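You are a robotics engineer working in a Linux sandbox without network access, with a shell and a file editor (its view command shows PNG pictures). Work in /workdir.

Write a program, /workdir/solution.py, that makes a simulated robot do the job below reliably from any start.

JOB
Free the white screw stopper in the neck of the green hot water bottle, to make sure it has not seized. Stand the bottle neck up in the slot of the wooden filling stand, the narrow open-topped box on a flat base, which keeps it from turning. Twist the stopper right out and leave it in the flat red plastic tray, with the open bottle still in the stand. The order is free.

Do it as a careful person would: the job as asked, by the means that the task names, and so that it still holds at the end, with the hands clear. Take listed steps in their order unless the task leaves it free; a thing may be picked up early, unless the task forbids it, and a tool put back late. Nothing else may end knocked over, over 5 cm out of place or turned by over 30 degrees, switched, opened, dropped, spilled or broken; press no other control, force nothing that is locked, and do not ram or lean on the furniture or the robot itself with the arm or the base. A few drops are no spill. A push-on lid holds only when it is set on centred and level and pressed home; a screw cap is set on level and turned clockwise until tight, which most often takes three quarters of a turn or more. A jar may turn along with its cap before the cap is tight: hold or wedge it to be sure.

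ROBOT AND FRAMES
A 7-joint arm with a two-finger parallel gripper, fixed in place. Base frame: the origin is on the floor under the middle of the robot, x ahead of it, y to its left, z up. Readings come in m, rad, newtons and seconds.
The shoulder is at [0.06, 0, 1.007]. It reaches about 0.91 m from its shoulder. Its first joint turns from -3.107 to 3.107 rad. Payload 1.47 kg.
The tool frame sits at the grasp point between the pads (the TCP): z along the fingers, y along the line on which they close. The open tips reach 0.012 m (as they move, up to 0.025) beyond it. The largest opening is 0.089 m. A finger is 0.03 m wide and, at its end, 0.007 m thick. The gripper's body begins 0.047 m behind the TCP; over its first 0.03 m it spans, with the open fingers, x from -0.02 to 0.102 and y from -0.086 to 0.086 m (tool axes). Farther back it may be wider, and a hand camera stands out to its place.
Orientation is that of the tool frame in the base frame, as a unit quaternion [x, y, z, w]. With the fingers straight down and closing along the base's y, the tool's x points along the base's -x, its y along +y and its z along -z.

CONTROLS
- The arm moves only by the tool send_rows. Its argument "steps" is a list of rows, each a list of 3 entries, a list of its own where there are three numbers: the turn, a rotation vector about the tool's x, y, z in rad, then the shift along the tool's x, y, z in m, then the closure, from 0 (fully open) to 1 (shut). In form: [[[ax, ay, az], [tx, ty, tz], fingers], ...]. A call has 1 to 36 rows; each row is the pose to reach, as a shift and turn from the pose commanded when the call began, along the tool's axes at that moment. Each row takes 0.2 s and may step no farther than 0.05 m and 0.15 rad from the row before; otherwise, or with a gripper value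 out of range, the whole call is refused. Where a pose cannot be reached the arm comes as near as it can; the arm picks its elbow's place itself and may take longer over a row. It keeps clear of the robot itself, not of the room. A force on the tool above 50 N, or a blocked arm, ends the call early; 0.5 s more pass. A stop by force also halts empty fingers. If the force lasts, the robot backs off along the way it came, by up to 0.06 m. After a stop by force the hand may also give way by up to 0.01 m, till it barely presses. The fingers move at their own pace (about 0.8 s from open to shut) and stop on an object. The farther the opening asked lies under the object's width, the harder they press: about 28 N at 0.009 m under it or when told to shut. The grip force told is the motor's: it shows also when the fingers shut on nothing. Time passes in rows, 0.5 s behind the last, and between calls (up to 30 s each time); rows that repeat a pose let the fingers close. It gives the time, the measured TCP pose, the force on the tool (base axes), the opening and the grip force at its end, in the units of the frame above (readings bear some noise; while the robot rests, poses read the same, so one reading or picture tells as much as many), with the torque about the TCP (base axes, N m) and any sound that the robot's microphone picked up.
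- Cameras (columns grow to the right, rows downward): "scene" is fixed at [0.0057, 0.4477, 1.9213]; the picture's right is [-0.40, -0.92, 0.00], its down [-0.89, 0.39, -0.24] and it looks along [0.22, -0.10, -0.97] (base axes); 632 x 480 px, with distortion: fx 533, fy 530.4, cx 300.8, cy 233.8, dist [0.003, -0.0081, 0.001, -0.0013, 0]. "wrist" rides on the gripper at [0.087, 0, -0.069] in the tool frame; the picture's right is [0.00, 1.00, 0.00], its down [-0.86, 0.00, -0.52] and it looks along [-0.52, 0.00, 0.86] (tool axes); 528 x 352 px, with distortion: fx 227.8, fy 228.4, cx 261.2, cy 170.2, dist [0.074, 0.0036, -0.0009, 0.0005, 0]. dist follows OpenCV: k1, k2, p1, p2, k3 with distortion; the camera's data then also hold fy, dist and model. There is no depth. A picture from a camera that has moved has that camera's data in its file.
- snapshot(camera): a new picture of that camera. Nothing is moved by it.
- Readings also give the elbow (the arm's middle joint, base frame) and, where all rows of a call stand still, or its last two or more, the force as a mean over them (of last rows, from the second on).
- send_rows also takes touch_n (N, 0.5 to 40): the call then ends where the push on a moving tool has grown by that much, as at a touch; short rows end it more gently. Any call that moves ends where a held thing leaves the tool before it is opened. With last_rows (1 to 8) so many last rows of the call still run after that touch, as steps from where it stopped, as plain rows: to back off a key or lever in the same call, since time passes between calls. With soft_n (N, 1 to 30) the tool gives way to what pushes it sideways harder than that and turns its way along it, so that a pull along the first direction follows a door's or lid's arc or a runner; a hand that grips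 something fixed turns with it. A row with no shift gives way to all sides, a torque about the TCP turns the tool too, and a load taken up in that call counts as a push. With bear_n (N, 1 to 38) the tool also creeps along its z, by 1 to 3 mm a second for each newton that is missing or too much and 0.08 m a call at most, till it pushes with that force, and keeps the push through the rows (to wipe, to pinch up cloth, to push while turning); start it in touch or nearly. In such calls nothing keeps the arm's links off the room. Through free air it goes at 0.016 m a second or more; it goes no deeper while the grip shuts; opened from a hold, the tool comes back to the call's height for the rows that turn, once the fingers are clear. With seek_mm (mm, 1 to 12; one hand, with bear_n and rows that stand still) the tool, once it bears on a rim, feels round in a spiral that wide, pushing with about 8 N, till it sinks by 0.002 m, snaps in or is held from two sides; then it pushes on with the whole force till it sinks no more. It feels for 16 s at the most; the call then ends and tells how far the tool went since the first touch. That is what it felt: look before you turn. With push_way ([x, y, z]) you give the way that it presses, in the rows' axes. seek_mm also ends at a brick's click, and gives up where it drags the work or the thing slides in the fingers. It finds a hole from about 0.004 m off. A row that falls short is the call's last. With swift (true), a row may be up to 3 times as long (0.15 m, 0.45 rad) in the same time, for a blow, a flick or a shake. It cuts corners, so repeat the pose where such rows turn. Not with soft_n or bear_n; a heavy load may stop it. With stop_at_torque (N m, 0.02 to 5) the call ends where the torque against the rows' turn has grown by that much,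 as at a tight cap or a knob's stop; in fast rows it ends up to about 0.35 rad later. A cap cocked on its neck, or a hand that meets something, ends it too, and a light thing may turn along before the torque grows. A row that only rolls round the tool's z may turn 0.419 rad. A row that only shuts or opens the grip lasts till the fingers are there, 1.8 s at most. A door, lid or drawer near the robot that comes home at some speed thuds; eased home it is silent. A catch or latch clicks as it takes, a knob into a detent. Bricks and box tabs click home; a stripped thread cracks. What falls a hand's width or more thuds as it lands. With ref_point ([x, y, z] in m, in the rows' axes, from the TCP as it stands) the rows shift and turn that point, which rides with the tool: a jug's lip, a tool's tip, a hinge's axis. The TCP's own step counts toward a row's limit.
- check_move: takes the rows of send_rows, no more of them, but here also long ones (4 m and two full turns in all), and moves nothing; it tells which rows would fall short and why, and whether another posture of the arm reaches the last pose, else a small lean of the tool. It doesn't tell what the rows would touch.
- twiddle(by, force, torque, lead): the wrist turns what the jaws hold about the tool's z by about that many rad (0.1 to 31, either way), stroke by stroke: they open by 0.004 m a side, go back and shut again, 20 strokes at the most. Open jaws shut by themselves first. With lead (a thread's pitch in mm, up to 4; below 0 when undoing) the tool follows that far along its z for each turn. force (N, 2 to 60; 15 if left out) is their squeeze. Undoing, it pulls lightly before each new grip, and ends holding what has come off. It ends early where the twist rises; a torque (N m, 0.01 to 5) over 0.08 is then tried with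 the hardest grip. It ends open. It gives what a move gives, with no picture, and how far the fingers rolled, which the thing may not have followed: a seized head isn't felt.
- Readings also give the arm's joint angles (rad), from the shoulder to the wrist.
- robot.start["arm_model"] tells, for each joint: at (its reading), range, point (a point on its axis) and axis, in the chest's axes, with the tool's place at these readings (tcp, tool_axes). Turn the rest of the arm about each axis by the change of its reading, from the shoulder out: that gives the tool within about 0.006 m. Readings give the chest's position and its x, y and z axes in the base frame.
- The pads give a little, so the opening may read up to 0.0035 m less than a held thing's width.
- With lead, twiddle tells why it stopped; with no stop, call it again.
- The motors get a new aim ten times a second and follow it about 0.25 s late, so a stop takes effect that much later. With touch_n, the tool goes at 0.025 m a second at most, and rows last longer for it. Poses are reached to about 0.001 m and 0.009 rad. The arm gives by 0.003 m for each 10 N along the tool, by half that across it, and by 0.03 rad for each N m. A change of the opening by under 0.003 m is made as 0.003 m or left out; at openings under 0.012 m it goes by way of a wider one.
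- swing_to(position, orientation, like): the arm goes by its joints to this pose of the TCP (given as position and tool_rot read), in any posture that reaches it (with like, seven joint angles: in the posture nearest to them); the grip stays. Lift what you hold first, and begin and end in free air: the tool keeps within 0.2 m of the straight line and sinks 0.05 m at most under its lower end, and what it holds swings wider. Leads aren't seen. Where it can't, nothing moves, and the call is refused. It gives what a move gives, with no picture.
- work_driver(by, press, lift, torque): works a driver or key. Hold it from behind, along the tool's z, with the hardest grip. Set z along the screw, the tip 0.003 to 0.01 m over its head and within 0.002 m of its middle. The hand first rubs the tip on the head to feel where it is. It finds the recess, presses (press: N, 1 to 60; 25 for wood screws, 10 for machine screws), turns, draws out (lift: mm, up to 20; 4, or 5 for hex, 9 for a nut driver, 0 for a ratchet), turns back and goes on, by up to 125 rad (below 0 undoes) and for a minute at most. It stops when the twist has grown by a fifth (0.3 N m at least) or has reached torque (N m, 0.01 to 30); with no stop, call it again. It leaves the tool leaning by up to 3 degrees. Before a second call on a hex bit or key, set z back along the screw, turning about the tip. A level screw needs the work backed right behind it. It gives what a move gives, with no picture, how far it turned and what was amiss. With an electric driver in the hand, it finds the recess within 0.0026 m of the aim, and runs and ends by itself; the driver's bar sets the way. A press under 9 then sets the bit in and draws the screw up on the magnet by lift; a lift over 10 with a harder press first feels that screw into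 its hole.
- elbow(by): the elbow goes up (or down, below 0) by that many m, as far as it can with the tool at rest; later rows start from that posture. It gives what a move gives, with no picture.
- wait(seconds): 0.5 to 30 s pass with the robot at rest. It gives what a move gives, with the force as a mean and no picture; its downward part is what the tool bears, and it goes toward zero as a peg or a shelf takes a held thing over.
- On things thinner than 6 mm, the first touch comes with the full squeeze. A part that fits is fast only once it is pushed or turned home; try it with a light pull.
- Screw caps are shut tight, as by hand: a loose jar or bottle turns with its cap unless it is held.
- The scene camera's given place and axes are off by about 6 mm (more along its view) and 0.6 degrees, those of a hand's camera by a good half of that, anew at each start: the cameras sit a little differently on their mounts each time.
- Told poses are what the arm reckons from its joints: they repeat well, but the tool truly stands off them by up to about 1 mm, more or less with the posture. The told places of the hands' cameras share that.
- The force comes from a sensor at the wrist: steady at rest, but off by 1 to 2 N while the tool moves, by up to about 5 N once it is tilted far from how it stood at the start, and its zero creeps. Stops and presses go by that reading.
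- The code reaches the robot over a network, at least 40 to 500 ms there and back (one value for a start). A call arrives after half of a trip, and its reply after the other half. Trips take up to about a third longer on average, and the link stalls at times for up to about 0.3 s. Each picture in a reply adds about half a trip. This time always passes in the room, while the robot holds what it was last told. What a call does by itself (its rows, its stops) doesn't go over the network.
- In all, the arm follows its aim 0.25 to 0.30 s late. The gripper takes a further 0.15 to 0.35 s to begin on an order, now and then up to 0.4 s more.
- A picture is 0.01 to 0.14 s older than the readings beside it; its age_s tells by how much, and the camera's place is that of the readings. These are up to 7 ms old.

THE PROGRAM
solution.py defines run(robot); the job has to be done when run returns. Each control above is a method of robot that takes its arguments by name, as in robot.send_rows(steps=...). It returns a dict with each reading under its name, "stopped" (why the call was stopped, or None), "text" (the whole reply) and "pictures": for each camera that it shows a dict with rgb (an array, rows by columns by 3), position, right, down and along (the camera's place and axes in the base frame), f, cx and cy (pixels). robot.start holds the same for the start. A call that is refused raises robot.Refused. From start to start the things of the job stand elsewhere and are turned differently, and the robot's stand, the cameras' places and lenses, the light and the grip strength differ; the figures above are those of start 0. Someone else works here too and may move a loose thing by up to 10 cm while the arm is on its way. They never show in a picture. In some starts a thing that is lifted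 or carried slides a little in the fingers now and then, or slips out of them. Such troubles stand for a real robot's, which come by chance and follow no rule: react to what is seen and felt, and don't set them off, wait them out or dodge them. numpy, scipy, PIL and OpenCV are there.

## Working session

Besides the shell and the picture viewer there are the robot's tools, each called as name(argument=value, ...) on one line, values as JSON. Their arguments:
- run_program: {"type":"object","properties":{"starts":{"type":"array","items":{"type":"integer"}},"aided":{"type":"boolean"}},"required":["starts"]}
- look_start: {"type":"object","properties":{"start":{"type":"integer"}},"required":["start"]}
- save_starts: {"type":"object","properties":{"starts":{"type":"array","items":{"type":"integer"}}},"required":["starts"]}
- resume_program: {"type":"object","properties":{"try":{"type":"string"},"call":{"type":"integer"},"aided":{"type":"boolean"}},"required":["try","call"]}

Start 0 reads:
t: 0.0
position: [-0.0419, 0.3892, 1.2396]
tool_rot: [-0.001, 1.0, 0.0, 0.0]
ft_force: [0.0, 0.0, 0.0]
wrist_torque: [0.0, 0.0, 0.0]
width: 0.0887
grip_force: 0.2
joint angles: [1.593, -0.091, 0.209, 1.333, 0.019, 1.897, -1.333]
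elbow: [0.0477, 0.0238, 1.3031]
chest position: [-0.0, 0.0, 1.007]
chest axes: [[1.0, 0.0004, 0.0], [-0.0004, 1.0, 0.0], [0.0, 0.0, 1.0]]
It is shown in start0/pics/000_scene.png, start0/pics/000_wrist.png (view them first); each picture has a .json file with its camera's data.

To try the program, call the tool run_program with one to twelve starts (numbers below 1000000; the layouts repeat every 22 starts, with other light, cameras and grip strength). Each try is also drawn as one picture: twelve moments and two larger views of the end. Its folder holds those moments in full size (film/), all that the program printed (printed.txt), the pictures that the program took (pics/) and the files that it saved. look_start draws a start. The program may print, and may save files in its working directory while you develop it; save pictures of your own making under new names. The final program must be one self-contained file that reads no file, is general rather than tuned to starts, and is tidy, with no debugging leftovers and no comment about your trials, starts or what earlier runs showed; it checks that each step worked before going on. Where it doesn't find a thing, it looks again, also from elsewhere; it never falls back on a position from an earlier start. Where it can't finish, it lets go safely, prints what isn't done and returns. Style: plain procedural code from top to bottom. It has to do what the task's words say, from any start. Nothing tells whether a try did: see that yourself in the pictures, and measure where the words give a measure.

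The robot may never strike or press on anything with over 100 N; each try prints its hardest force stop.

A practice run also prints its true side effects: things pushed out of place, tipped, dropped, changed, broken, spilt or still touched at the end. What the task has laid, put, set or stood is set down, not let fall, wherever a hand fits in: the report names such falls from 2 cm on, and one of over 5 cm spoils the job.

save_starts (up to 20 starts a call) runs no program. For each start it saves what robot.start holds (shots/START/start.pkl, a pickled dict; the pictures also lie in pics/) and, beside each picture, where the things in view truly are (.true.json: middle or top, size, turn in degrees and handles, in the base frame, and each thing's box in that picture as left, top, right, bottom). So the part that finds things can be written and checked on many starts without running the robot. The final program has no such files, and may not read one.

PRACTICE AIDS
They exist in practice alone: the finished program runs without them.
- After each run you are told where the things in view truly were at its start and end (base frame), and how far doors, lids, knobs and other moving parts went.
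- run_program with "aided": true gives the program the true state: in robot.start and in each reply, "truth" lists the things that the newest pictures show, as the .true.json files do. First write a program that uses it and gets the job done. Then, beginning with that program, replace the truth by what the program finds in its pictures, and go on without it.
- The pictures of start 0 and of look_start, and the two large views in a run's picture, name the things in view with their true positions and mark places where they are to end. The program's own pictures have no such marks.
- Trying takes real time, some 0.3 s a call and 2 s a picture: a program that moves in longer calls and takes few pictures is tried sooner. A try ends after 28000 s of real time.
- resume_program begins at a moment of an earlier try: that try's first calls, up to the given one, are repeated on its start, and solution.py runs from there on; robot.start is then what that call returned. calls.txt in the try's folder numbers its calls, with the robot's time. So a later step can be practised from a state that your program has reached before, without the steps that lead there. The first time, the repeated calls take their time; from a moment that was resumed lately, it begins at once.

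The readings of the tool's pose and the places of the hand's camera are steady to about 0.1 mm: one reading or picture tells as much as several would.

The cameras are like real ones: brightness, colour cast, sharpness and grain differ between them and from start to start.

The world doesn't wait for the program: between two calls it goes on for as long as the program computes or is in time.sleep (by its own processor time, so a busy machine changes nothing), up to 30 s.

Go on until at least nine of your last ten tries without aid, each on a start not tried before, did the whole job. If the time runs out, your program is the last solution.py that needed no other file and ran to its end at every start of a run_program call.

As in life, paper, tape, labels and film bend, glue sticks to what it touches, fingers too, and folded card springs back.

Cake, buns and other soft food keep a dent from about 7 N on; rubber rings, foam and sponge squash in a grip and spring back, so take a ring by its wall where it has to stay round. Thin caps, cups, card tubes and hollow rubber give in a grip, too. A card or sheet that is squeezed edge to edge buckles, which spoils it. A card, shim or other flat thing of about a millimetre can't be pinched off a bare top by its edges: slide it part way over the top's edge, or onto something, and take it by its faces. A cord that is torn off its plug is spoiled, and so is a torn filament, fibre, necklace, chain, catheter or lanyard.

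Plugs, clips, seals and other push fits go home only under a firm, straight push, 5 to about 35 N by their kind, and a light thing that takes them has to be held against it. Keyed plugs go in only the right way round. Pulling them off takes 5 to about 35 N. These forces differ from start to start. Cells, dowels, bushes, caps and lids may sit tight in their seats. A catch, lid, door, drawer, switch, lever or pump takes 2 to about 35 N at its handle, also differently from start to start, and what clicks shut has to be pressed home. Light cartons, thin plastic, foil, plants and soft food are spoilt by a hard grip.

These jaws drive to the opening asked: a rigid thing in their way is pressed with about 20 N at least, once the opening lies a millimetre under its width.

```bash
cd /workdir; ls -laR . | head -50; cat start0/pics/*.json
```

```text
.:
total 16
drwxr-xr-x  4 agent agent 4096 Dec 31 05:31 .
drwxr-xr-x 22 root  root  4096 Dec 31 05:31 ..
drwxr-xr-x  2 agent agent 4096 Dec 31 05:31 pics
drwxr-xr-x  3 agent agent 4096 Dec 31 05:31 start0

./pics:
total 8
drwxr-xr-x 2 agent agent 4096 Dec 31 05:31 .
drwxr-xr-x 4 agent agent 4096 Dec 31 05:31 ..

./start0:
total 12
drwxr-xr-x 3 agent agent 4096 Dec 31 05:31 .
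drwxr-xr-x 4 agent agent 4096 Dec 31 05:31 ..
drwxr-xr-x 2 agent agent 4096 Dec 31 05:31 pics

./start0/pics:
total 692
drwxr-xr-x 2 agent agent   4096 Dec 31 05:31 .
drwxr-xr-x 3 agent agent   4096 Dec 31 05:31 ..
-rw-r--r-- 1 agent agent    275 Jan  1  1970 000_scene.json
-rw-r--r-- 1 agent agent 400012 Jan  1  1970 000_scene.png
-rw-r--r-- 1 agent agent    272 Jan  1  1970 000_wrist.json
-rw-r--r-- 1 agent agent 288492 Jan  1  1970 000_wrist.png
{"position": [0.0057, 0.4477, 1.9213], "right": [-0.4035, -0.915, 0.0], "down": [-0.8872, 0.3912, -0.2447], "along": [0.2239, -0.0987, -0.9696], "f": 533.0, "cx": 300.8, "cy": 233.8, "fy": 530.4, "dist": [0.003, -0.0081, 0.001, -0.0013, 0], "model": "radial", "age_s": 0.117}{"position": [-0.1277, 0.3877, 1.3088], "right": [-0.0008, 1.0, -0.0005], "down": [0.8551, 0.0009, 0.5185], "along": [0.5185, -0.0, -0.8551], "f": 227.8, "cx": 261.2, "cy": 170.2, "fy": 228.4, "dist": [0.074, 0.0036, -0.0009, 0.0005, 0], "model": "radial", "age_s": 0.021}
```

View /workdir/start0/pics/000_scene.png

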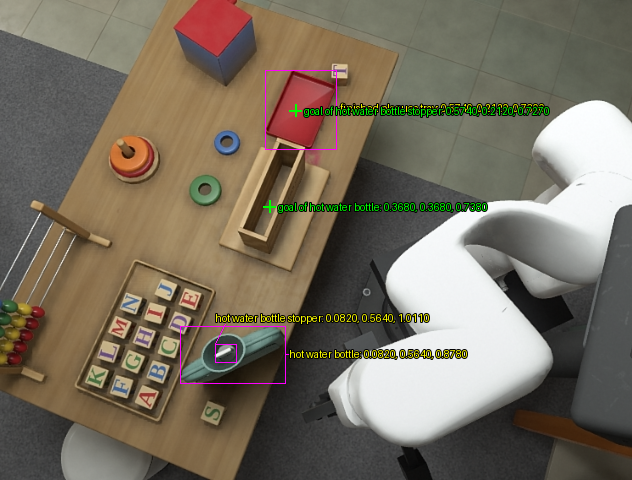

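View /workdir/start0/pics/000_wrist.png

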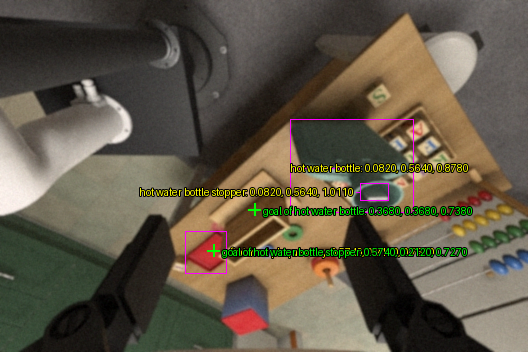

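save_starts(starts=[0,1,2,3,4,5,6,7,8,9,10,11,12,13,14,15,16,17,18,19])

```text
shots/0: start.pkl, pics/000_scene.true.json, pics/000_wrist.true.json
shots/1: start.pkl, pics/000_scene.true.json, pics/000_wrist.true.json
shots/2: start.pkl, pics/000_scene.true.json, pics/000_wrist.true.json
shots/3: start.pkl, pics/000_scene.true.json, pics/000_wrist.true.json
shots/4: start.pkl, pics/000_scene.true.json, pics/000_wrist.true.json
shots/5: start.pkl, pics/000_scene.true.json, pics/000_wrist.true.json
shots/6: start.pkl, pics/000_scene.true.json, pics/000_wrist.true.json
shots/7: start.pkl, pics/000_scene.true.json, pics/000_wrist.true.json
shots/8: start.pkl, pics/000_scene.true.json, pics/000_wrist.true.json
shots/9: start.pkl, pics/000_scene.true.json, pics/000_wrist.true.json
shots/10: start.pkl, pics/000_scene.true.json, pics/000_wrist.true.json
shots/11: start.pkl, pics/000_scene.true.json, pics/000_wrist.true.json
shots/12: start.pkl, pics/000_scene.true.json, pics/000_wrist.true.json
shots/13: start.pkl, pics/000_scene.true.json, pics/000_wrist.true.json
shots/14: start.pkl, pics/000_scene.true.json, pics/000_wrist.true.json
shots/15: start.pkl, pics/000_scene.true.json, pics/000_wrist.true.json
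shots/16: start.pkl, pics/000_scene.true.json, pics/000_wrist.true.json
shots/17: start.pkl, pics/000_scene.true.json, pics/000_wrist.true.json
shots/18: start.pkl, pics/000_scene.true.json, pics/000_wrist.true.json
shots/19: start.pkl, pics/000_scene.true.json, pics/000_wrist.true.json
```

```bash
cd /workdir; ls -R shots | head -40; cat shots/0/pics/*.true.json; nproc; free -g; python3 -c "import cv2,scipy,numpy;print(cv2.__version__,scipy.__version__,numpy.__version__)"; pip list 2>/dev/null
```

```text
shots:
0
1
10
11
12
13
14
15
16
17
18
19
2
3
4
5
6
7
8
9

shots/0:
pics
start.pkl

shots/0/pics:
000_scene.json
000_scene.png
000_scene.true.json
000_wrist.json
000_wrist.png
000_wrist.true.json

shots/1:
pics
start.pkl

shots/1/pics:
000_scene.json
{"time_s": 0.0, "things": [{"name": "hot water bottle", "centre": [0.082, 0.564, 0.878], "size": [0.19, 0.062, 0.316], "yaw": -88.0, "tilt": 0, "foot_top_z": [0.72, 1.036], "box": [180, 326, 285, 383]}, {"name": "filling stand slot", "top": [0.368, 0.368, 0.738], "size": [0.204, 0.046], "yaw": -45.0}, {"name": "hot water bottle stopper", "centre": [0.082, 0.564, 1.011], "size": [0.031, 0.031, 0.058], "yaw": -88.0, "tilt": 0, "foot_top_z": [0.982, 1.04], "box": [215, 344, 236, 362]}, {"name": "finished plaques tray", "centre": [0.574, 0.212, 0.73], "size": [0.18, 0.12, 0.02], "yaw": -45.0, "tilt": 0, "foot_top_z": [0.72, 0.74], "box": [265, 70, 336, 149]}]}{"time_s": 0.0, "things": [{"name": "hot water bottle", "centre": [0.082, 0.564, 0.878], "size": [0.19, 0.062, 0.316], "yaw": -88.0, "tilt": 0, "foot_top_z": [0.72, 1.036], "box": [290, 119, 413, 212]}, {"name": "filling stand slot", "top": [0.368, 0.368, 0.738], "size": [0.204, 0.046], "yaw": -45.0}, {"name": "hot water bottle stopper", "centre": [0.082, 0.564, 1.011],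 "size": [0.031, 0.031, 0.058], "yaw": -88.0, "tilt": 0, "foot_top_z": [0.982, 1.04], "box": [360, 183, 388, 200]}, {"name": "finished plaques tray", "centre": [0.574, 0.212, 0.73], "size": [0.18, 0.12, 0.02], "yaw": -45.0, "tilt": 0, "foot_top_z": [0.72, 0.74], "box": [185, 231, 226, 273]}]}2
               total        used        free      shared  buff/cache   available
Mem:               3           0           3           0           0           3
Swap:              0           0           0
4.12.0 1.16.1 2.3.5
```

```bash
cd /workdir; cat > /tmp/a.py <<'E'
import json,pickle,numpy as np,cv2
np.set_printoptions(precision=4,suppress=True,linewidth=200)
for s in range(20):
    d=pickle.load(open(f'shots/{s}/start.pkl','rb'))
    if s==0:
        for k,v in d.items():
            if k!='pictures': print(k,v)
        for k,v in d['pictures'].items(): print(k,{a:(b if a!='rgb' else b.shape) for a,b in v.items()})
    print('==',s,d['position'],d['tool_rot'],d.get('chest position',d.get('chest_position')),d['pictures']['scene']['position'],d['pictures']['scene']['along'],d['pictures']['scene']['rgb'].shape, d['pictures']['scene']['f'],d['pictures']['wrist']['f'])
    for t in json.load(open(f'shots/{s}/pics/000_scene.true.json'))['things']: print('   ',t)
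for g in range(5):
    ims=[cv2.imread(f'shots/{s}/pics/000_scene.png') for s in range(4*g,4*g+4)]
    cv2.imwrite(f'/tmp/m{g}.png',np.vstack([np.hstack(ims[:2]),np.hstack(ims[2:])]))
E
python3 /tmp/a.py
```

```text
stopped None
text t: 0.0
position: [-0.0419, 0.3892, 1.2396]
tool_rot: [-0.001, 1.0, 0.0, 0.0]
ft_force: [0.0, 0.0, 0.0]
wrist_torque: [0.0, 0.0, 0.0]
width: 0.0887
grip_force: 0.2
joint angles: [1.593, -0.091, 0.209, 1.333, 0.019, 1.897, -1.333]
elbow: [0.0477, 0.0238, 1.3031]
chest position: [-0.0, 0.0, 1.007]
chest axes: [[1.0, 0.0004, 0.0], [-0.0004, 1.0, 0.0], [0.0, 0.0, 1.0]]
t 0.0
position [-0.0419, 0.3892, 1.2396]
tool_rot [-0.001, 1.0, 0.0, 0.0]
ft_force [0.0, 0.0, 0.0]
wrist_torque [0.0, 0.0, 0.0]
width 0.0887
grip_force 0.2
joint angles [1.593, -0.091, 0.209, 1.333, 0.019, 1.897, -1.333]
elbow [0.0477, 0.0238, 1.3031]
chest position [-0.0, 0.0, 1.007]
chest axes [[1.0, 0.0004, 0.0], [-0.0004, 1.0, 0.0], [0.0, 0.0, 1.0]]
arm_model {'at': [1.59401, -0.09023, 0.21031, 1.33361, 0.0192, 1.89647, -1.33291], 'range': [[-3.05433, 3.05433], [-2.02458, 2.05949], [-3.05433, 3.05433], [-0.05236, 3.15905], [-3.05433, 3.05433], [-1.65806, 3.10669], [-3.05433, 3.05433]], 'point': [[0.06, 0.0, 0.0], [0.06, 0.0, 0.0], [0.0606, -0.0264, 0.2918], [0.0485, 0.0245, 0.2964], [-0.024, 0.3153, 0.4794], [-0.024, 0.3153, 0.4794], [-0.0419, 0.3892, 0.3824]], 'axis': [[0.0, 0.0, 1.0], [-0.9997, -0.0233, 0.0], [0.0021, -0.0901, 0.9959], [-0.9729, -0.2306, -0.0188], [-0.2244, 0.9206, 0.3198], [-0.9716, -0.2366, -0.0006], [0.0006, 0.0, -1.0]], 'slides': [False, False, False, False, False, False, False], 'tcp': [-0.0419, 0.3892, 0.2326], 'tool_axes': [[-1.0, -0.0011, -0.0006], [-0.0011, 1.0, 0.0], [0.0006, 0.0, -1.0]]}
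scene {'position': array([0.0057, 0.4477, 1.9213]), 'right': array([-0.4035, -0.915 ,  0.    ]), 'down': array([-0.8872,  0.3912, -0.2447]), 'along': array([ 0.2239, -0.0987, -0.9696]), 'f': 533.0, 'cx': 300.8, 'cy': 233.8, 'fy': 530.4, 'dist': array([ 0.003 , -0.0081,  0.001 , -0.0013,  0.    ]), 'model': 'radial', 'age_s': 0.117, 'rgb': (480, 632, 3)}
wrist {'position': array([-0.1277,  0.3877,  1.3088]), 'right': array([-0.0008,  1.    , -0.0005]), 'down': array([0.8551, 0.0009, 0.5185]), 'along': array([ 0.5185, -0.    , -0.8551]), 'f': 227.8, 'cx': 261.2, 'cy': 170.2, 'fy': 228.4, 'dist': array([ 0.074 ,  0.0036, -0.0009,  0.0005,  0.    ]), 'model': 'radial', 'age_s': 0.021, 'rgb': (352, 528, 3)}
== 0 [-0.0419, 0.3892, 1.2396] [-0.001, 1.0, 0.0, 0.0] [-0.0, 0.0, 1.007] [0.0057 0.4477 1.9213] [ 0.2239 -0.0987 -0.9696] (480, 632, 3) 533.0 227.8
    {'name': 'hot water bottle', 'centre': [0.082, 0.564, 0.878], 'size': [0.19, 0.062, 0.316], 'yaw': -88.0, 'tilt': 0, 'foot_top_z': [0.72, 1.036], 'box': [180, 326, 285, 383]}
    {'name': 'filling stand slot', 'top': [0.368, 0.368, 0.738], 'size': [0.204, 0.046], 'yaw': -45.0}
    {'name': 'hot water bottle stopper', 'centre': [0.082, 0.564, 1.011], 'size': [0.031, 0.031, 0.058], 'yaw': -88.0, 'tilt': 0, 'foot_top_z': [0.982, 1.04], 'box': [215, 344, 236, 362]}
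    {'name': 'finished plaques tray', 'centre': [0.574, 0.212, 0.73], 'size': [0.18, 0.12, 0.02], 'yaw': -45.0, 'tilt': 0, 'foot_top_z': [0.72, 0.74], 'box': [265, 70, 336, 149]}
== 1 [0.2936, 0.1287, 1.191] [0.0, 1.0, 0.0, 0.0] [0.0, -0.0001, 1.007] [0.5631 0.3106 1.9156] [-0.2646  0.034  -0.9638] (480, 632, 3) 456.1 227.8
    {'name': 'hot water bottle', 'centre': [0.158, 0.587, 0.878], 'size': [0.19, 0.062, 0.316], 'yaw': 137.0, 'tilt': 0, 'foot_top_z': [0.72, 1.036], 'box': [365, 132, 427, 223]}
    {'name': 'filling stand slot', 'top': [0.403, 0.403, 0.738], 'size': [0.204, 0.046], 'yaw': -45.0}
    {'name': 'hot water bottle stopper', 'centre': [0.158, 0.587, 1.011], 'size': [0.031, 0.031, 0.058], 'yaw': 137.0, 'tilt': 0, 'foot_top_z': [0.982, 1.04], 'box': [400, 140, 416, 160]}
    {'name': 'finished plaques tray', 'centre': [0.609, 0.247, 0.73], 'size': [0.18, 0.12, 0.02], 'yaw': -45.0, 'tilt': 0, 'foot_top_z': [0.72, 0.74], 'box': [240, 339, 322, 427]}
== 2 [0.2905, 0.1351, 1.2757] [0.0, 1.0, 0.0, 0.0] [-0.0, -0.0001, 1.007] [0.3437 0.5443 1.9222] [-0.0735 -0.1795 -0.981 ] (480, 632, 3) 672.3 227.8
    {'name': 'hot water bottle', 'centre': [0.16, 0.62, 0.878], 'size': [0.19, 0.062, 0.316], 'yaw': 121.0, 'tilt': 0, 'foot_top_z': [0.72, 1.036], 'box': [370, 322, 499, 410]}
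    {'name': 'filling stand slot', 'top': [0.368, 0.439, 0.738], 'size': [0.204, 0.046], 'yaw': -45.0}
    {'name': 'hot water bottle stopper', 'centre': [0.16, 0.62, 1.011], 'size': [0.031, 0.031, 0.058], 'yaw': 121.0, 'tilt': 0, 'foot_top_z': [0.982, 1.04], 'box': [436, 355, 466, 377]}
    {'name': 'finished plaques tray', 'centre': [0.573, 0.282, 0.73], 'size': [0.18, 0.12, 0.02], 'yaw': -45.0, 'tilt': 0, 'foot_top_z': [0.72, 0.74], 'box': [67, 229, 186, 328]}
== 3 [0.3477, 0.099, 1.1706] [0.0, 1.0, 0.0, 0.0] [0.0001, 0.0002, 1.0069] [-0.0287  0.7418  2.1911] [ 0.1995 -0.2973 -0.9337] (480, 632, 3) 672.3 227.8
    {'name': 'hot water bottle', 'centre': [0.127, 0.559, 0.878], 'size': [0.19, 0.062, 0.316], 'yaw': 168.0, 'tilt': 0, 'foot_top_z': [0.72, 1.036], 'box': [249, 315, 325, 406]}
    {'name': 'filling stand slot', 'top': [0.368, 0.439, 0.738], 'size': [0.204, 0.046], 'yaw': -45.0}
    {'name': 'hot water bottle stopper', 'centre': [0.127, 0.559, 1.011], 'size': [0.031, 0.031, 0.058], 'yaw': 168.0, 'tilt': 0, 'foot_top_z': [0.982, 1.04], 'box': [277, 336, 295, 357]}
    {'name': 'finished plaques tray', 'centre': [0.573, 0.282, 0.73], 'size': [0.18, 0.12, 0.02], 'yaw': -45.0, 'tilt': 0, 'foot_top_z': [0.72, 0.74], 'box': [169, 135, 230, 211]}
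== 4 [0.2824, 0.151, 1.1998] [-0.001, 1.0, 0.0, 0.001] [0.0, 0.0001, 1.007] [-0.0551  0.5318  1.8775] [ 0.2619 -0.1293 -0.9564] (480, 632, 3) 584.4 227.8
    {'name': 'hot water bottle', 'centre': [0.084, 0.606, 0.878], 'size': [0.19, 0.062, 0.316], 'yaw': 113.0, 'tilt': 0, 'foot_top_z': [0.72, 1.036], 'box': [178, 307, 273, 408]}
    {'name': 'filling stand slot', 'top': [0.297, 0.439, 0.738], 'size': [0.204, 0.046], 'yaw': -45.0}
    {'name': 'hot water bottle stopper', 'centre': [0.084, 0.606, 1.011], 'size': [0.031, 0.031, 0.058], 'yaw': 113.0, 'tilt': 0, 'foot_top_z': [0.982, 1.04], 'box': [206, 339, 229, 362]}
    {'name': 'finished plaques tray', 'centre': [0.503, 0.282, 0.73], 'size': [0.18, 0.12, 0.02], 'yaw': -45.0, 'tilt': 0, 'foot_top_z': [0.72, 0.74], 'box': [254, 80, 332, 168]}
== 5 [0.2814, 0.2877, 1.1861] [-0.001, 1.0, 0.001, 0.0] [0.0001, -0.0001, 1.0071] [0.2451 0.197  2.2827] [ 0.0186  0.0438 -0.9989] (480, 632, 3) 672.3 227.8
    {'name': 'hot water bottle', 'centre': [0.172, 0.465, 0.878], 'size': [0.19, 0.062, 0.316], 'yaw': 90.0, 'tilt': 0, 'foot_top_z': [0.72, 1.036], 'box': [199, 113, 253, 210]}
    {'name': 'filling stand slot', 'top': [0.403, 0.333, 0.738], 'size': [0.204, 0.046], 'yaw': -45.0}
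    {'name': 'hot water bottle stopper', 'centre': [0.172, 0.465, 1.011], 'size': [0.031, 0.031, 0.058], 'yaw': 90.0, 'tilt': 0, 'foot_top_z': [0.982, 1.04], 'box': [210, 142, 226, 161]}
    {'name': 'finished plaques tray', 'centre': [0.609, 0.176, 0.73], 'size': [0.18, 0.12, 0.02], 'yaw': -45.0, 'tilt': 0, 'foot_top_z': [0.72, 0.74], 'box': [411, 174, 502, 248]}
    {'name': 'filling stand', 'centre': [0.403, 0.333, 0.794], 'size': [0.26, 0.18, 0.148], 'yaw': -45.0, 'tilt': 0, 'foot_top_z': [0.72, 0.868], 'box': [298, 129, 413, 241]}
== 6 [0.1156, 0.3385, 1.266] [0.0, 1.0, 0.0, 0.001] [0.0, 0.0001, 1.007] [0.2006 0.4653 1.94  ] [-0.0043 -0.0978 -0.9952] (480, 632, 3) 639.3 227.8
    {'name': 'hot water bottle', 'centre': [0.05, 0.605, 0.878], 'size': [0.19, 0.062, 0.316], 'yaw': -76.0, 'tilt': 0, 'foot_top_z': [0.72, 1.036], 'box': [358, 323, 427, 453]}
    {'name': 'filling stand slot', 'top': [0.297, 0.439, 0.738], 'size': [0.204, 0.046], 'yaw': -45.0}
    {'name': 'hot water bottle stopper', 'centre': [0.05, 0.605, 1.011], 'size': [0.031, 0.031, 0.058], 'yaw': -76.0, 'tilt': 0, 'foot_top_z': [0.982, 1.04], 'box': [391, 382, 412, 410]}
    {'name': 'finished plaques tray', 'centre': [0.503, 0.282, 0.73], 'size': [0.18, 0.12, 0.02], 'yaw': -45.0, 'tilt': 0, 'foot_top_z': [0.72, 0.74], 'box': [75, 160, 186, 267]}
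== 7 [0.2933, 0.3425, 1.192] [0.0, 1.0, 0.0, 0.0] [0.0001, -0.0001, 1.0071] [0.2879 0.3637 1.9504] [-0.0161 -0.0564 -0.9983] (480, 632, 3) 626.9 227.8
    {'name': 'hot water bottle', 'centre': [0.174, 0.543, 0.878], 'size': [0.19, 0.062, 0.316], 'yaw': 87.0, 'tilt': 0, 'foot_top_z': [0.72, 1.036], 'box': [368, 283, 432, 407]}
    {'name': 'filling stand slot', 'top': [0.438, 0.368, 0.738], 'size': [0.204, 0.046], 'yaw': -45.0}
    {'name': 'hot water bottle stopper', 'centre': [0.174, 0.543, 1.011], 'size': [0.031, 0.031, 0.058], 'yaw': 87.0, 'tilt': 0, 'foot_top_z': [0.982, 1.04], 'box': [397, 340, 418, 366]}
    {'name': 'finished plaques tray', 'centre': [0.644, 0.212, 0.73], 'size': [0.18, 0.12, 0.02], 'yaw': -45.0, 'tilt': 0, 'foot_top_z': [0.72, 0.74], 'box': [51, 188, 161, 284]}
== 8 [0.0622, 0.4056, 1.2021] [-0.002, 1.0, -0.001, 0.0] [0.0001, -0.0, 1.007] [0.2355 0.3478 1.9486] [ 0.0984 -0.0309 -0.9947] (480, 632, 3) 569.3 227.8
    {'name': 'hot water bottle', 'centre': [0.174, 0.53, 0.878], 'size': [0.19, 0.062, 0.316], 'yaw': -45.0, 'tilt': 0, 'foot_top_z': [0.72, 1.036], 'box': [180, 307, 252, 412]}
    {'name': 'filling stand slot', 'top': [0.438, 0.368, 0.738], 'size': [0.204, 0.046], 'yaw': -45.0}
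    {'name': 'hot water bottle stopper', 'centre': [0.174, 0.53, 1.011], 'size': [0.031, 0.031, 0.058], 'yaw': -45.0, 'tilt': 0, 'foot_top_z': [0.982, 1.04], 'box': [195, 355, 216, 377]}
    {'name': 'finished plaques tray', 'centre': [0.644, 0.212, 0.73], 'size': [0.18, 0.12, 0.02], 'yaw': -45.0, 'tilt': 0, 'foot_top_z': [0.72, 0.74], 'box': [263, 52, 347, 146]}
== 9 [0.0547, 0.4591, 1.1776] [-0.002, 1.0, -0.001, -0.002] [0.0001, -0.0001, 1.007] [0.741  0.2663 1.8807] [-0.3842 -0.0076 -0.9232] (480, 632, 3) 426.9 227.8
    {'name': 'hot water bottle', 'centre': [0.218, 0.467, 0.878], 'size': [0.19, 0.062, 0.316], 'yaw': -66.0, 'tilt': 0, 'foot_top_z': [0.72, 1.036], 'box': [341, 155, 418, 235]}
    {'name': 'filling stand slot', 'top': [0.474, 0.333, 0.738], 'size': [0.204, 0.046], 'yaw': -45.0}
    {'name': 'hot water bottle stopper', 'centre': [0.218, 0.467, 1.011], 'size': [0.031, 0.031, 0.058], 'yaw': -66.0, 'tilt': 0, 'foot_top_z': [0.982, 1.04], 'box': [380, 163, 397, 177]}
    {'name': 'finished plaques tray', 'centre': [0.68, 0.176, 0.73], 'size': [0.18, 0.12, 0.02], 'yaw': -45.0, 'tilt': 0, 'foot_top_z': [0.72, 0.74], 'box': [222, 343, 304, 429]}
== 10 [0.3065, 0.0938, 1.1865] [0.0, 1.0, 0.0, 0.0] [-0.0001, -0.0001, 1.0069] [0.147  0.5713 1.9133] [ 0.0848 -0.2035 -0.9754] (480, 632, 3) 566.8 227.8
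    {'name': 'hot water bottle', 'centre': [0.131, 0.605, 0.878], 'size': [0.19, 0.062, 0.316], 'yaw': -79.0, 'tilt': 0, 'foot_top_z': [0.72, 1.036], 'box': [287, 323, 327, 444]}
    {'name': 'filling stand slot', 'top': [0.368, 0.439, 0.738], 'size': [0.204, 0.046], 'yaw': -45.0}
    {'name': 'hot water bottle stopper', 'centre': [0.131, 0.605, 1.011], 'size': [0.031, 0.031, 0.058], 'yaw': -79.0, 'tilt': 0, 'foot_top_z': [0.982, 1.04], 'box': [297, 373, 317, 394]}
    {'name': 'finished plaques tray', 'centre': [0.573, 0.282, 0.73], 'size': [0.18, 0.12, 0.02], 'yaw': -45.0, 'tilt': 0, 'foot_top_z': [0.72, 0.74], 'box': [135, 116, 214, 208]}
== 11 [0.1827, 0.3465, 1.2406] [0.0, 1.0, 0.001, 0.001] [0.0001, 0.0, 1.0069] [-0.1224  0.5861  2.2124] [ 0.2949 -0.136  -0.9458] (480, 632, 3) 672.3 227.8
    {'name': 'hot water bottle', 'centre': [0.129, 0.605, 0.878], 'size': [0.19, 0.062, 0.316], 'yaw': -32.0, 'tilt': 0, 'foot_top_z': [0.72, 1.036], 'box': [214, 299, 258, 411]}
    {'name': 'filling stand slot', 'top': [0.368, 0.439, 0.738], 'size': [0.204, 0.046], 'yaw': -45.0}
    {'name': 'hot water bottle stopper', 'centre': [0.129, 0.605, 1.011], 'size': [0.031, 0.031, 0.058], 'yaw': -32.0, 'tilt': 0, 'foot_top_z': [0.982, 1.04], 'box': [224, 332, 241, 354]}
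    {'name': 'finished plaques tray', 'centre': [0.573, 0.282, 0.73], 'size': [0.18, 0.12, 0.02], 'yaw': -45.0, 'tilt': 0, 'foot_top_z': [0.72, 0.74], 'box': [259, 106, 329, 185]}
== 12 [0.3246, 0.219, 1.2465] [0.0, 1.0, 0.0, 0.0] [-0.0001, 0.0001, 1.007] [0.5798 0.4266 1.9064] [-0.3399 -0.1173 -0.9331] (480, 632, 3) 488.5 227.8
    {'name': 'hot water bottle', 'centre': [0.075, 0.548, 0.878], 'size': [0.19, 0.062, 0.316], 'yaw': 127.0, 'tilt': 0, 'foot_top_z': [0.72, 1.036], 'box': [378, 171, 475, 252]}
    {'name': 'filling stand slot', 'top': [0.368, 0.368, 0.738], 'size': [0.204, 0.046], 'yaw': -45.0}
    {'name': 'hot water bottle stopper', 'centre': [0.075, 0.548, 1.011], 'size': [0.031, 0.031, 0.058], 'yaw': 127.0, 'tilt': 0, 'foot_top_z': [0.982, 1.04], 'box': [432, 181, 452, 198]}
    {'name': 'finished plaques tray', 'centre': [0.574, 0.212, 0.73], 'size': [0.18, 0.12, 0.02], 'yaw': -45.0, 'tilt': 0, 'foot_top_z': [0.72, 0.74], 'box': [171, 346, 263, 430]}
== 13 [0.2117, 0.3074, 1.1789] [-0.001, 1.0, 0.0, 0.0] [-0.0001, 0.0001, 1.007] [0.5353 0.3576 1.9075] [-0.3162 -0.0487 -0.9474] (480, 632, 3) 462.1 227.8
    {'name': 'hot water bottle', 'centre': [0.047, 0.535, 0.878], 'size': [0.19, 0.062, 0.316], 'yaw': -38.0, 'tilt': 0, 'foot_top_z': [0.72, 1.036], 'box': [369, 153, 441, 242]}
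    {'name': 'filling stand slot', 'top': [0.332, 0.403, 0.738], 'size': [0.204, 0.046], 'yaw': -45.0}
    {'name': 'hot water bottle stopper', 'centre': [0.047, 0.535, 1.011], 'size': [0.031, 0.031, 0.058], 'yaw': -38.0, 'tilt': 0, 'foot_top_z': [0.982, 1.04], 'box': [409, 161, 427, 180]}
    {'name': 'finished plaques tray', 'centre': [0.538, 0.247, 0.73], 'size': [0.18, 0.12, 0.02], 'yaw': -45.0, 'tilt': 0, 'foot_top_z': [0.72, 0.74], 'box': [213, 347, 301, 433]}
    {'name': 'filling stand', 'centre': [0.332, 0.403, 0.794], 'size': [0.26, 0.18, 0.148], 'yaw': -45.0, 'tilt': 0, 'foot_top_z': [0.72, 0.868], 'box': [271, 259, 394, 375]}
== 14 [0.2786, 0.2752, 1.2286] [0.0, 1.0, 0.0, 0.0] [-0.0001, 0.0002, 1.0069] [0.2886 0.3711 1.9418] [-0.0469 -0.1006 -0.9938] (480, 632, 3) 672.3 227.8
    {'name': 'hot water bottle', 'centre': [0.12, 0.491, 0.878], 'size': [0.19, 0.062, 0.316], 'yaw': -70.0, 'tilt': 0, 'foot_top_z': [0.72, 1.036], 'box': [374, 284, 486, 383]}
    {'name': 'filling stand slot', 'top': [0.368, 0.368, 0.738], 'size': [0.204, 0.046], 'yaw': -45.0}
    {'name': 'hot water bottle stopper', 'centre': [0.12, 0.491, 1.011], 'size': [0.031, 0.031, 0.058], 'yaw': -70.0, 'tilt': 0, 'foot_top_z': [0.982, 1.04], 'box': [432, 324, 460, 346]}
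    {'name': 'finished plaques tray', 'centre': [0.574, 0.211, 0.73], 'size': [0.18, 0.12, 0.02], 'yaw': -45.0, 'tilt': 0, 'foot_top_z': [0.72, 0.74], 'box': [59, 247, 176, 343]}
== 15 [0.1476, 0.3636, 1.1669] [0.0, 1.0, 0.0, 0.0] [-0.0001, 0.0001, 1.007] [0.0513 0.2591 2.2881] [ 0.1693  0.0146 -0.9855] (480, 632, 3) 672.3 227.8
    {'name': 'hot water bottle', 'centre': [0.126, 0.501, 0.878], 'size': [0.19, 0.062, 0.316], 'yaw': 104.0, 'tilt': 0, 'foot_top_z': [0.72, 1.036], 'box': [131, 288, 226, 326]}
    {'name': 'hot water bottle stopper', 'centre': [0.126, 0.501, 1.011], 'size': [0.031, 0.031, 0.058], 'yaw': 104.0, 'tilt': 0, 'foot_top_z': [0.982, 1.04], 'box': [164, 297, 184, 313]}
    {'name': 'finished plaques tray', 'centre': [0.609, 0.176, 0.73], 'size': [0.18, 0.12, 0.02], 'yaw': -45.0, 'tilt': 0, 'foot_top_z': [0.72, 0.74], 'box': [310, 90, 396, 170]}
== 16 [0.3867, 0.2544, 1.1919] [0.0, 1.0, 0.0, 0.0] [0.0001, 0.0, 1.007] [0.1716 0.5009 2.3065] [ 0.0491 -0.0226 -0.9985] (480, 632, 3) 672.3 227.8
    {'name': 'hot water bottle', 'centre': [0.05, 0.656, 0.878], 'size': [0.19, 0.062, 0.316], 'yaw': -55.0, 'tilt': 0, 'foot_top_z': [0.72, 1.036], 'box': [228, 307, 285, 399]}
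    {'name': 'filling stand slot', 'top': [0.332, 0.474, 0.738], 'size': [0.204, 0.046], 'yaw': -45.0}
    {'name': 'hot water bottle stopper', 'centre': [0.05, 0.656, 1.011], 'size': [0.031, 0.031, 0.058], 'yaw': -55.0, 'tilt': 0, 'foot_top_z': [0.982, 1.04], 'box': [245, 351, 262, 370]}
    {'name': 'finished plaques tray', 'centre': [0.538, 0.318, 0.73], 'size': [0.18, 0.12, 0.02], 'yaw': -45.0, 'tilt': 0, 'foot_top_z': [0.72, 0.74], 'box': [268, 52, 340, 139]}
== 17 [-0.0046, 0.3914, 1.2517] [-0.001, 1.0, 0.001, 0.0] [-0.0, 0.0001, 1.007] [0.0215 0.5394 2.2321] [ 0.2117 -0.142  -0.967 ] (480, 632, 3) 672.3 227.8
    {'name': 'hot water bottle', 'centre': [0.194, 0.561, 0.878], 'size': [0.19, 0.062, 0.316], 'yaw': -35.0, 'tilt': 0, 'foot_top_z': [0.72, 1.036], 'box': [223, 285, 262, 391]}
    {'name': 'filling stand slot', 'top': [0.403, 0.403, 0.738], 'size': [0.204, 0.046], 'yaw': -45.0}
    {'name': 'hot water bottle stopper', 'centre': [0.194, 0.561, 1.011], 'size': [0.031, 0.031, 0.058], 'yaw': -35.0, 'tilt': 0, 'foot_top_z': [0.982, 1.04], 'box': [234, 322, 251, 342]}
    {'name': 'finished plaques tray', 'centre': [0.609, 0.247, 0.73], 'size': [0.18, 0.12, 0.02], 'yaw': -45.0, 'tilt': 0, 'foot_top_z': [0.72, 0.74], 'box': [238, 89, 302, 168]}
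== 18 [-0.0956, 0.3796, 1.1966] [0.001, 1.0, 0.0, 0.0] [-0.0001, -0.0002, 1.0071] [0.4968 0.0897 1.9174] [-0.25    0.2437 -0.9371] (480, 632, 3) 454.2 227.8
    {'name': 'hot water bottle', 'centre': [0.131, 0.581, 0.878], 'size': [0.19, 0.062, 0.316], 'yaw': 112.0, 'tilt': 0, 'foot_top_z': [0.72, 1.036], 'box': [321, 106, 361, 208]}
    {'name': 'filling stand slot', 'top': [0.403, 0.403, 0.738], 'size': [0.204, 0.046], 'yaw': -45.0}
    {'name': 'hot water bottle stopper', 'centre': [0.131, 0.581, 1.011], 'size': [0.031, 0.031, 0.058], 'yaw': 112.0, 'tilt': 0, 'foot_top_z': [0.982, 1.04], 'box': [338, 114, 352, 132]}
    {'name': 'finished plaques tray', 'centre': [0.609, 0.247, 0.73], 'size': [0.18, 0.12, 0.02], 'yaw': -45.0, 'tilt': 0, 'foot_top_z': [0.72, 0.74], 'box': [354, 351, 406, 430]}
== 19 [-0.0969, 0.3862, 1.2501] [-0.001, 1.0, 0.0, 0.001] [-0.0, 0.0001, 1.0071] [0.2489 0.5797 2.2587] [-0.0099 -0.1864 -0.9824] (480, 632, 3) 672.3 227.8
    {'name': 'hot water bottle', 'centre': [0.069, 0.575, 0.878], 'size': [0.19, 0.062, 0.316], 'yaw': 47.0, 'tilt': 0, 'foot_top_z': [0.72, 1.036], 'box': [358, 309, 431, 389]}
    {'name': 'filling stand slot', 'top': [0.332, 0.403, 0.738], 'size': [0.204, 0.046], 'yaw': -45.0}
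    {'name': 'hot water bottle stopper', 'centre': [0.069, 0.575, 1.011], 'size': [0.031, 0.031, 0.058], 'yaw': 47.0, 'tilt': 0, 'foot_top_z': [0.982, 1.04], 'box': [394, 340, 412, 357]}
    {'name': 'finished plaques tray', 'centre': [0.538, 0.247, 0.73], 'size': [0.18, 0.12, 0.02], 'yaw': -45.0, 'tilt': 0, 'foot_top_z': [0.72, 0.74], 'box': [130, 176, 219, 263]}
```

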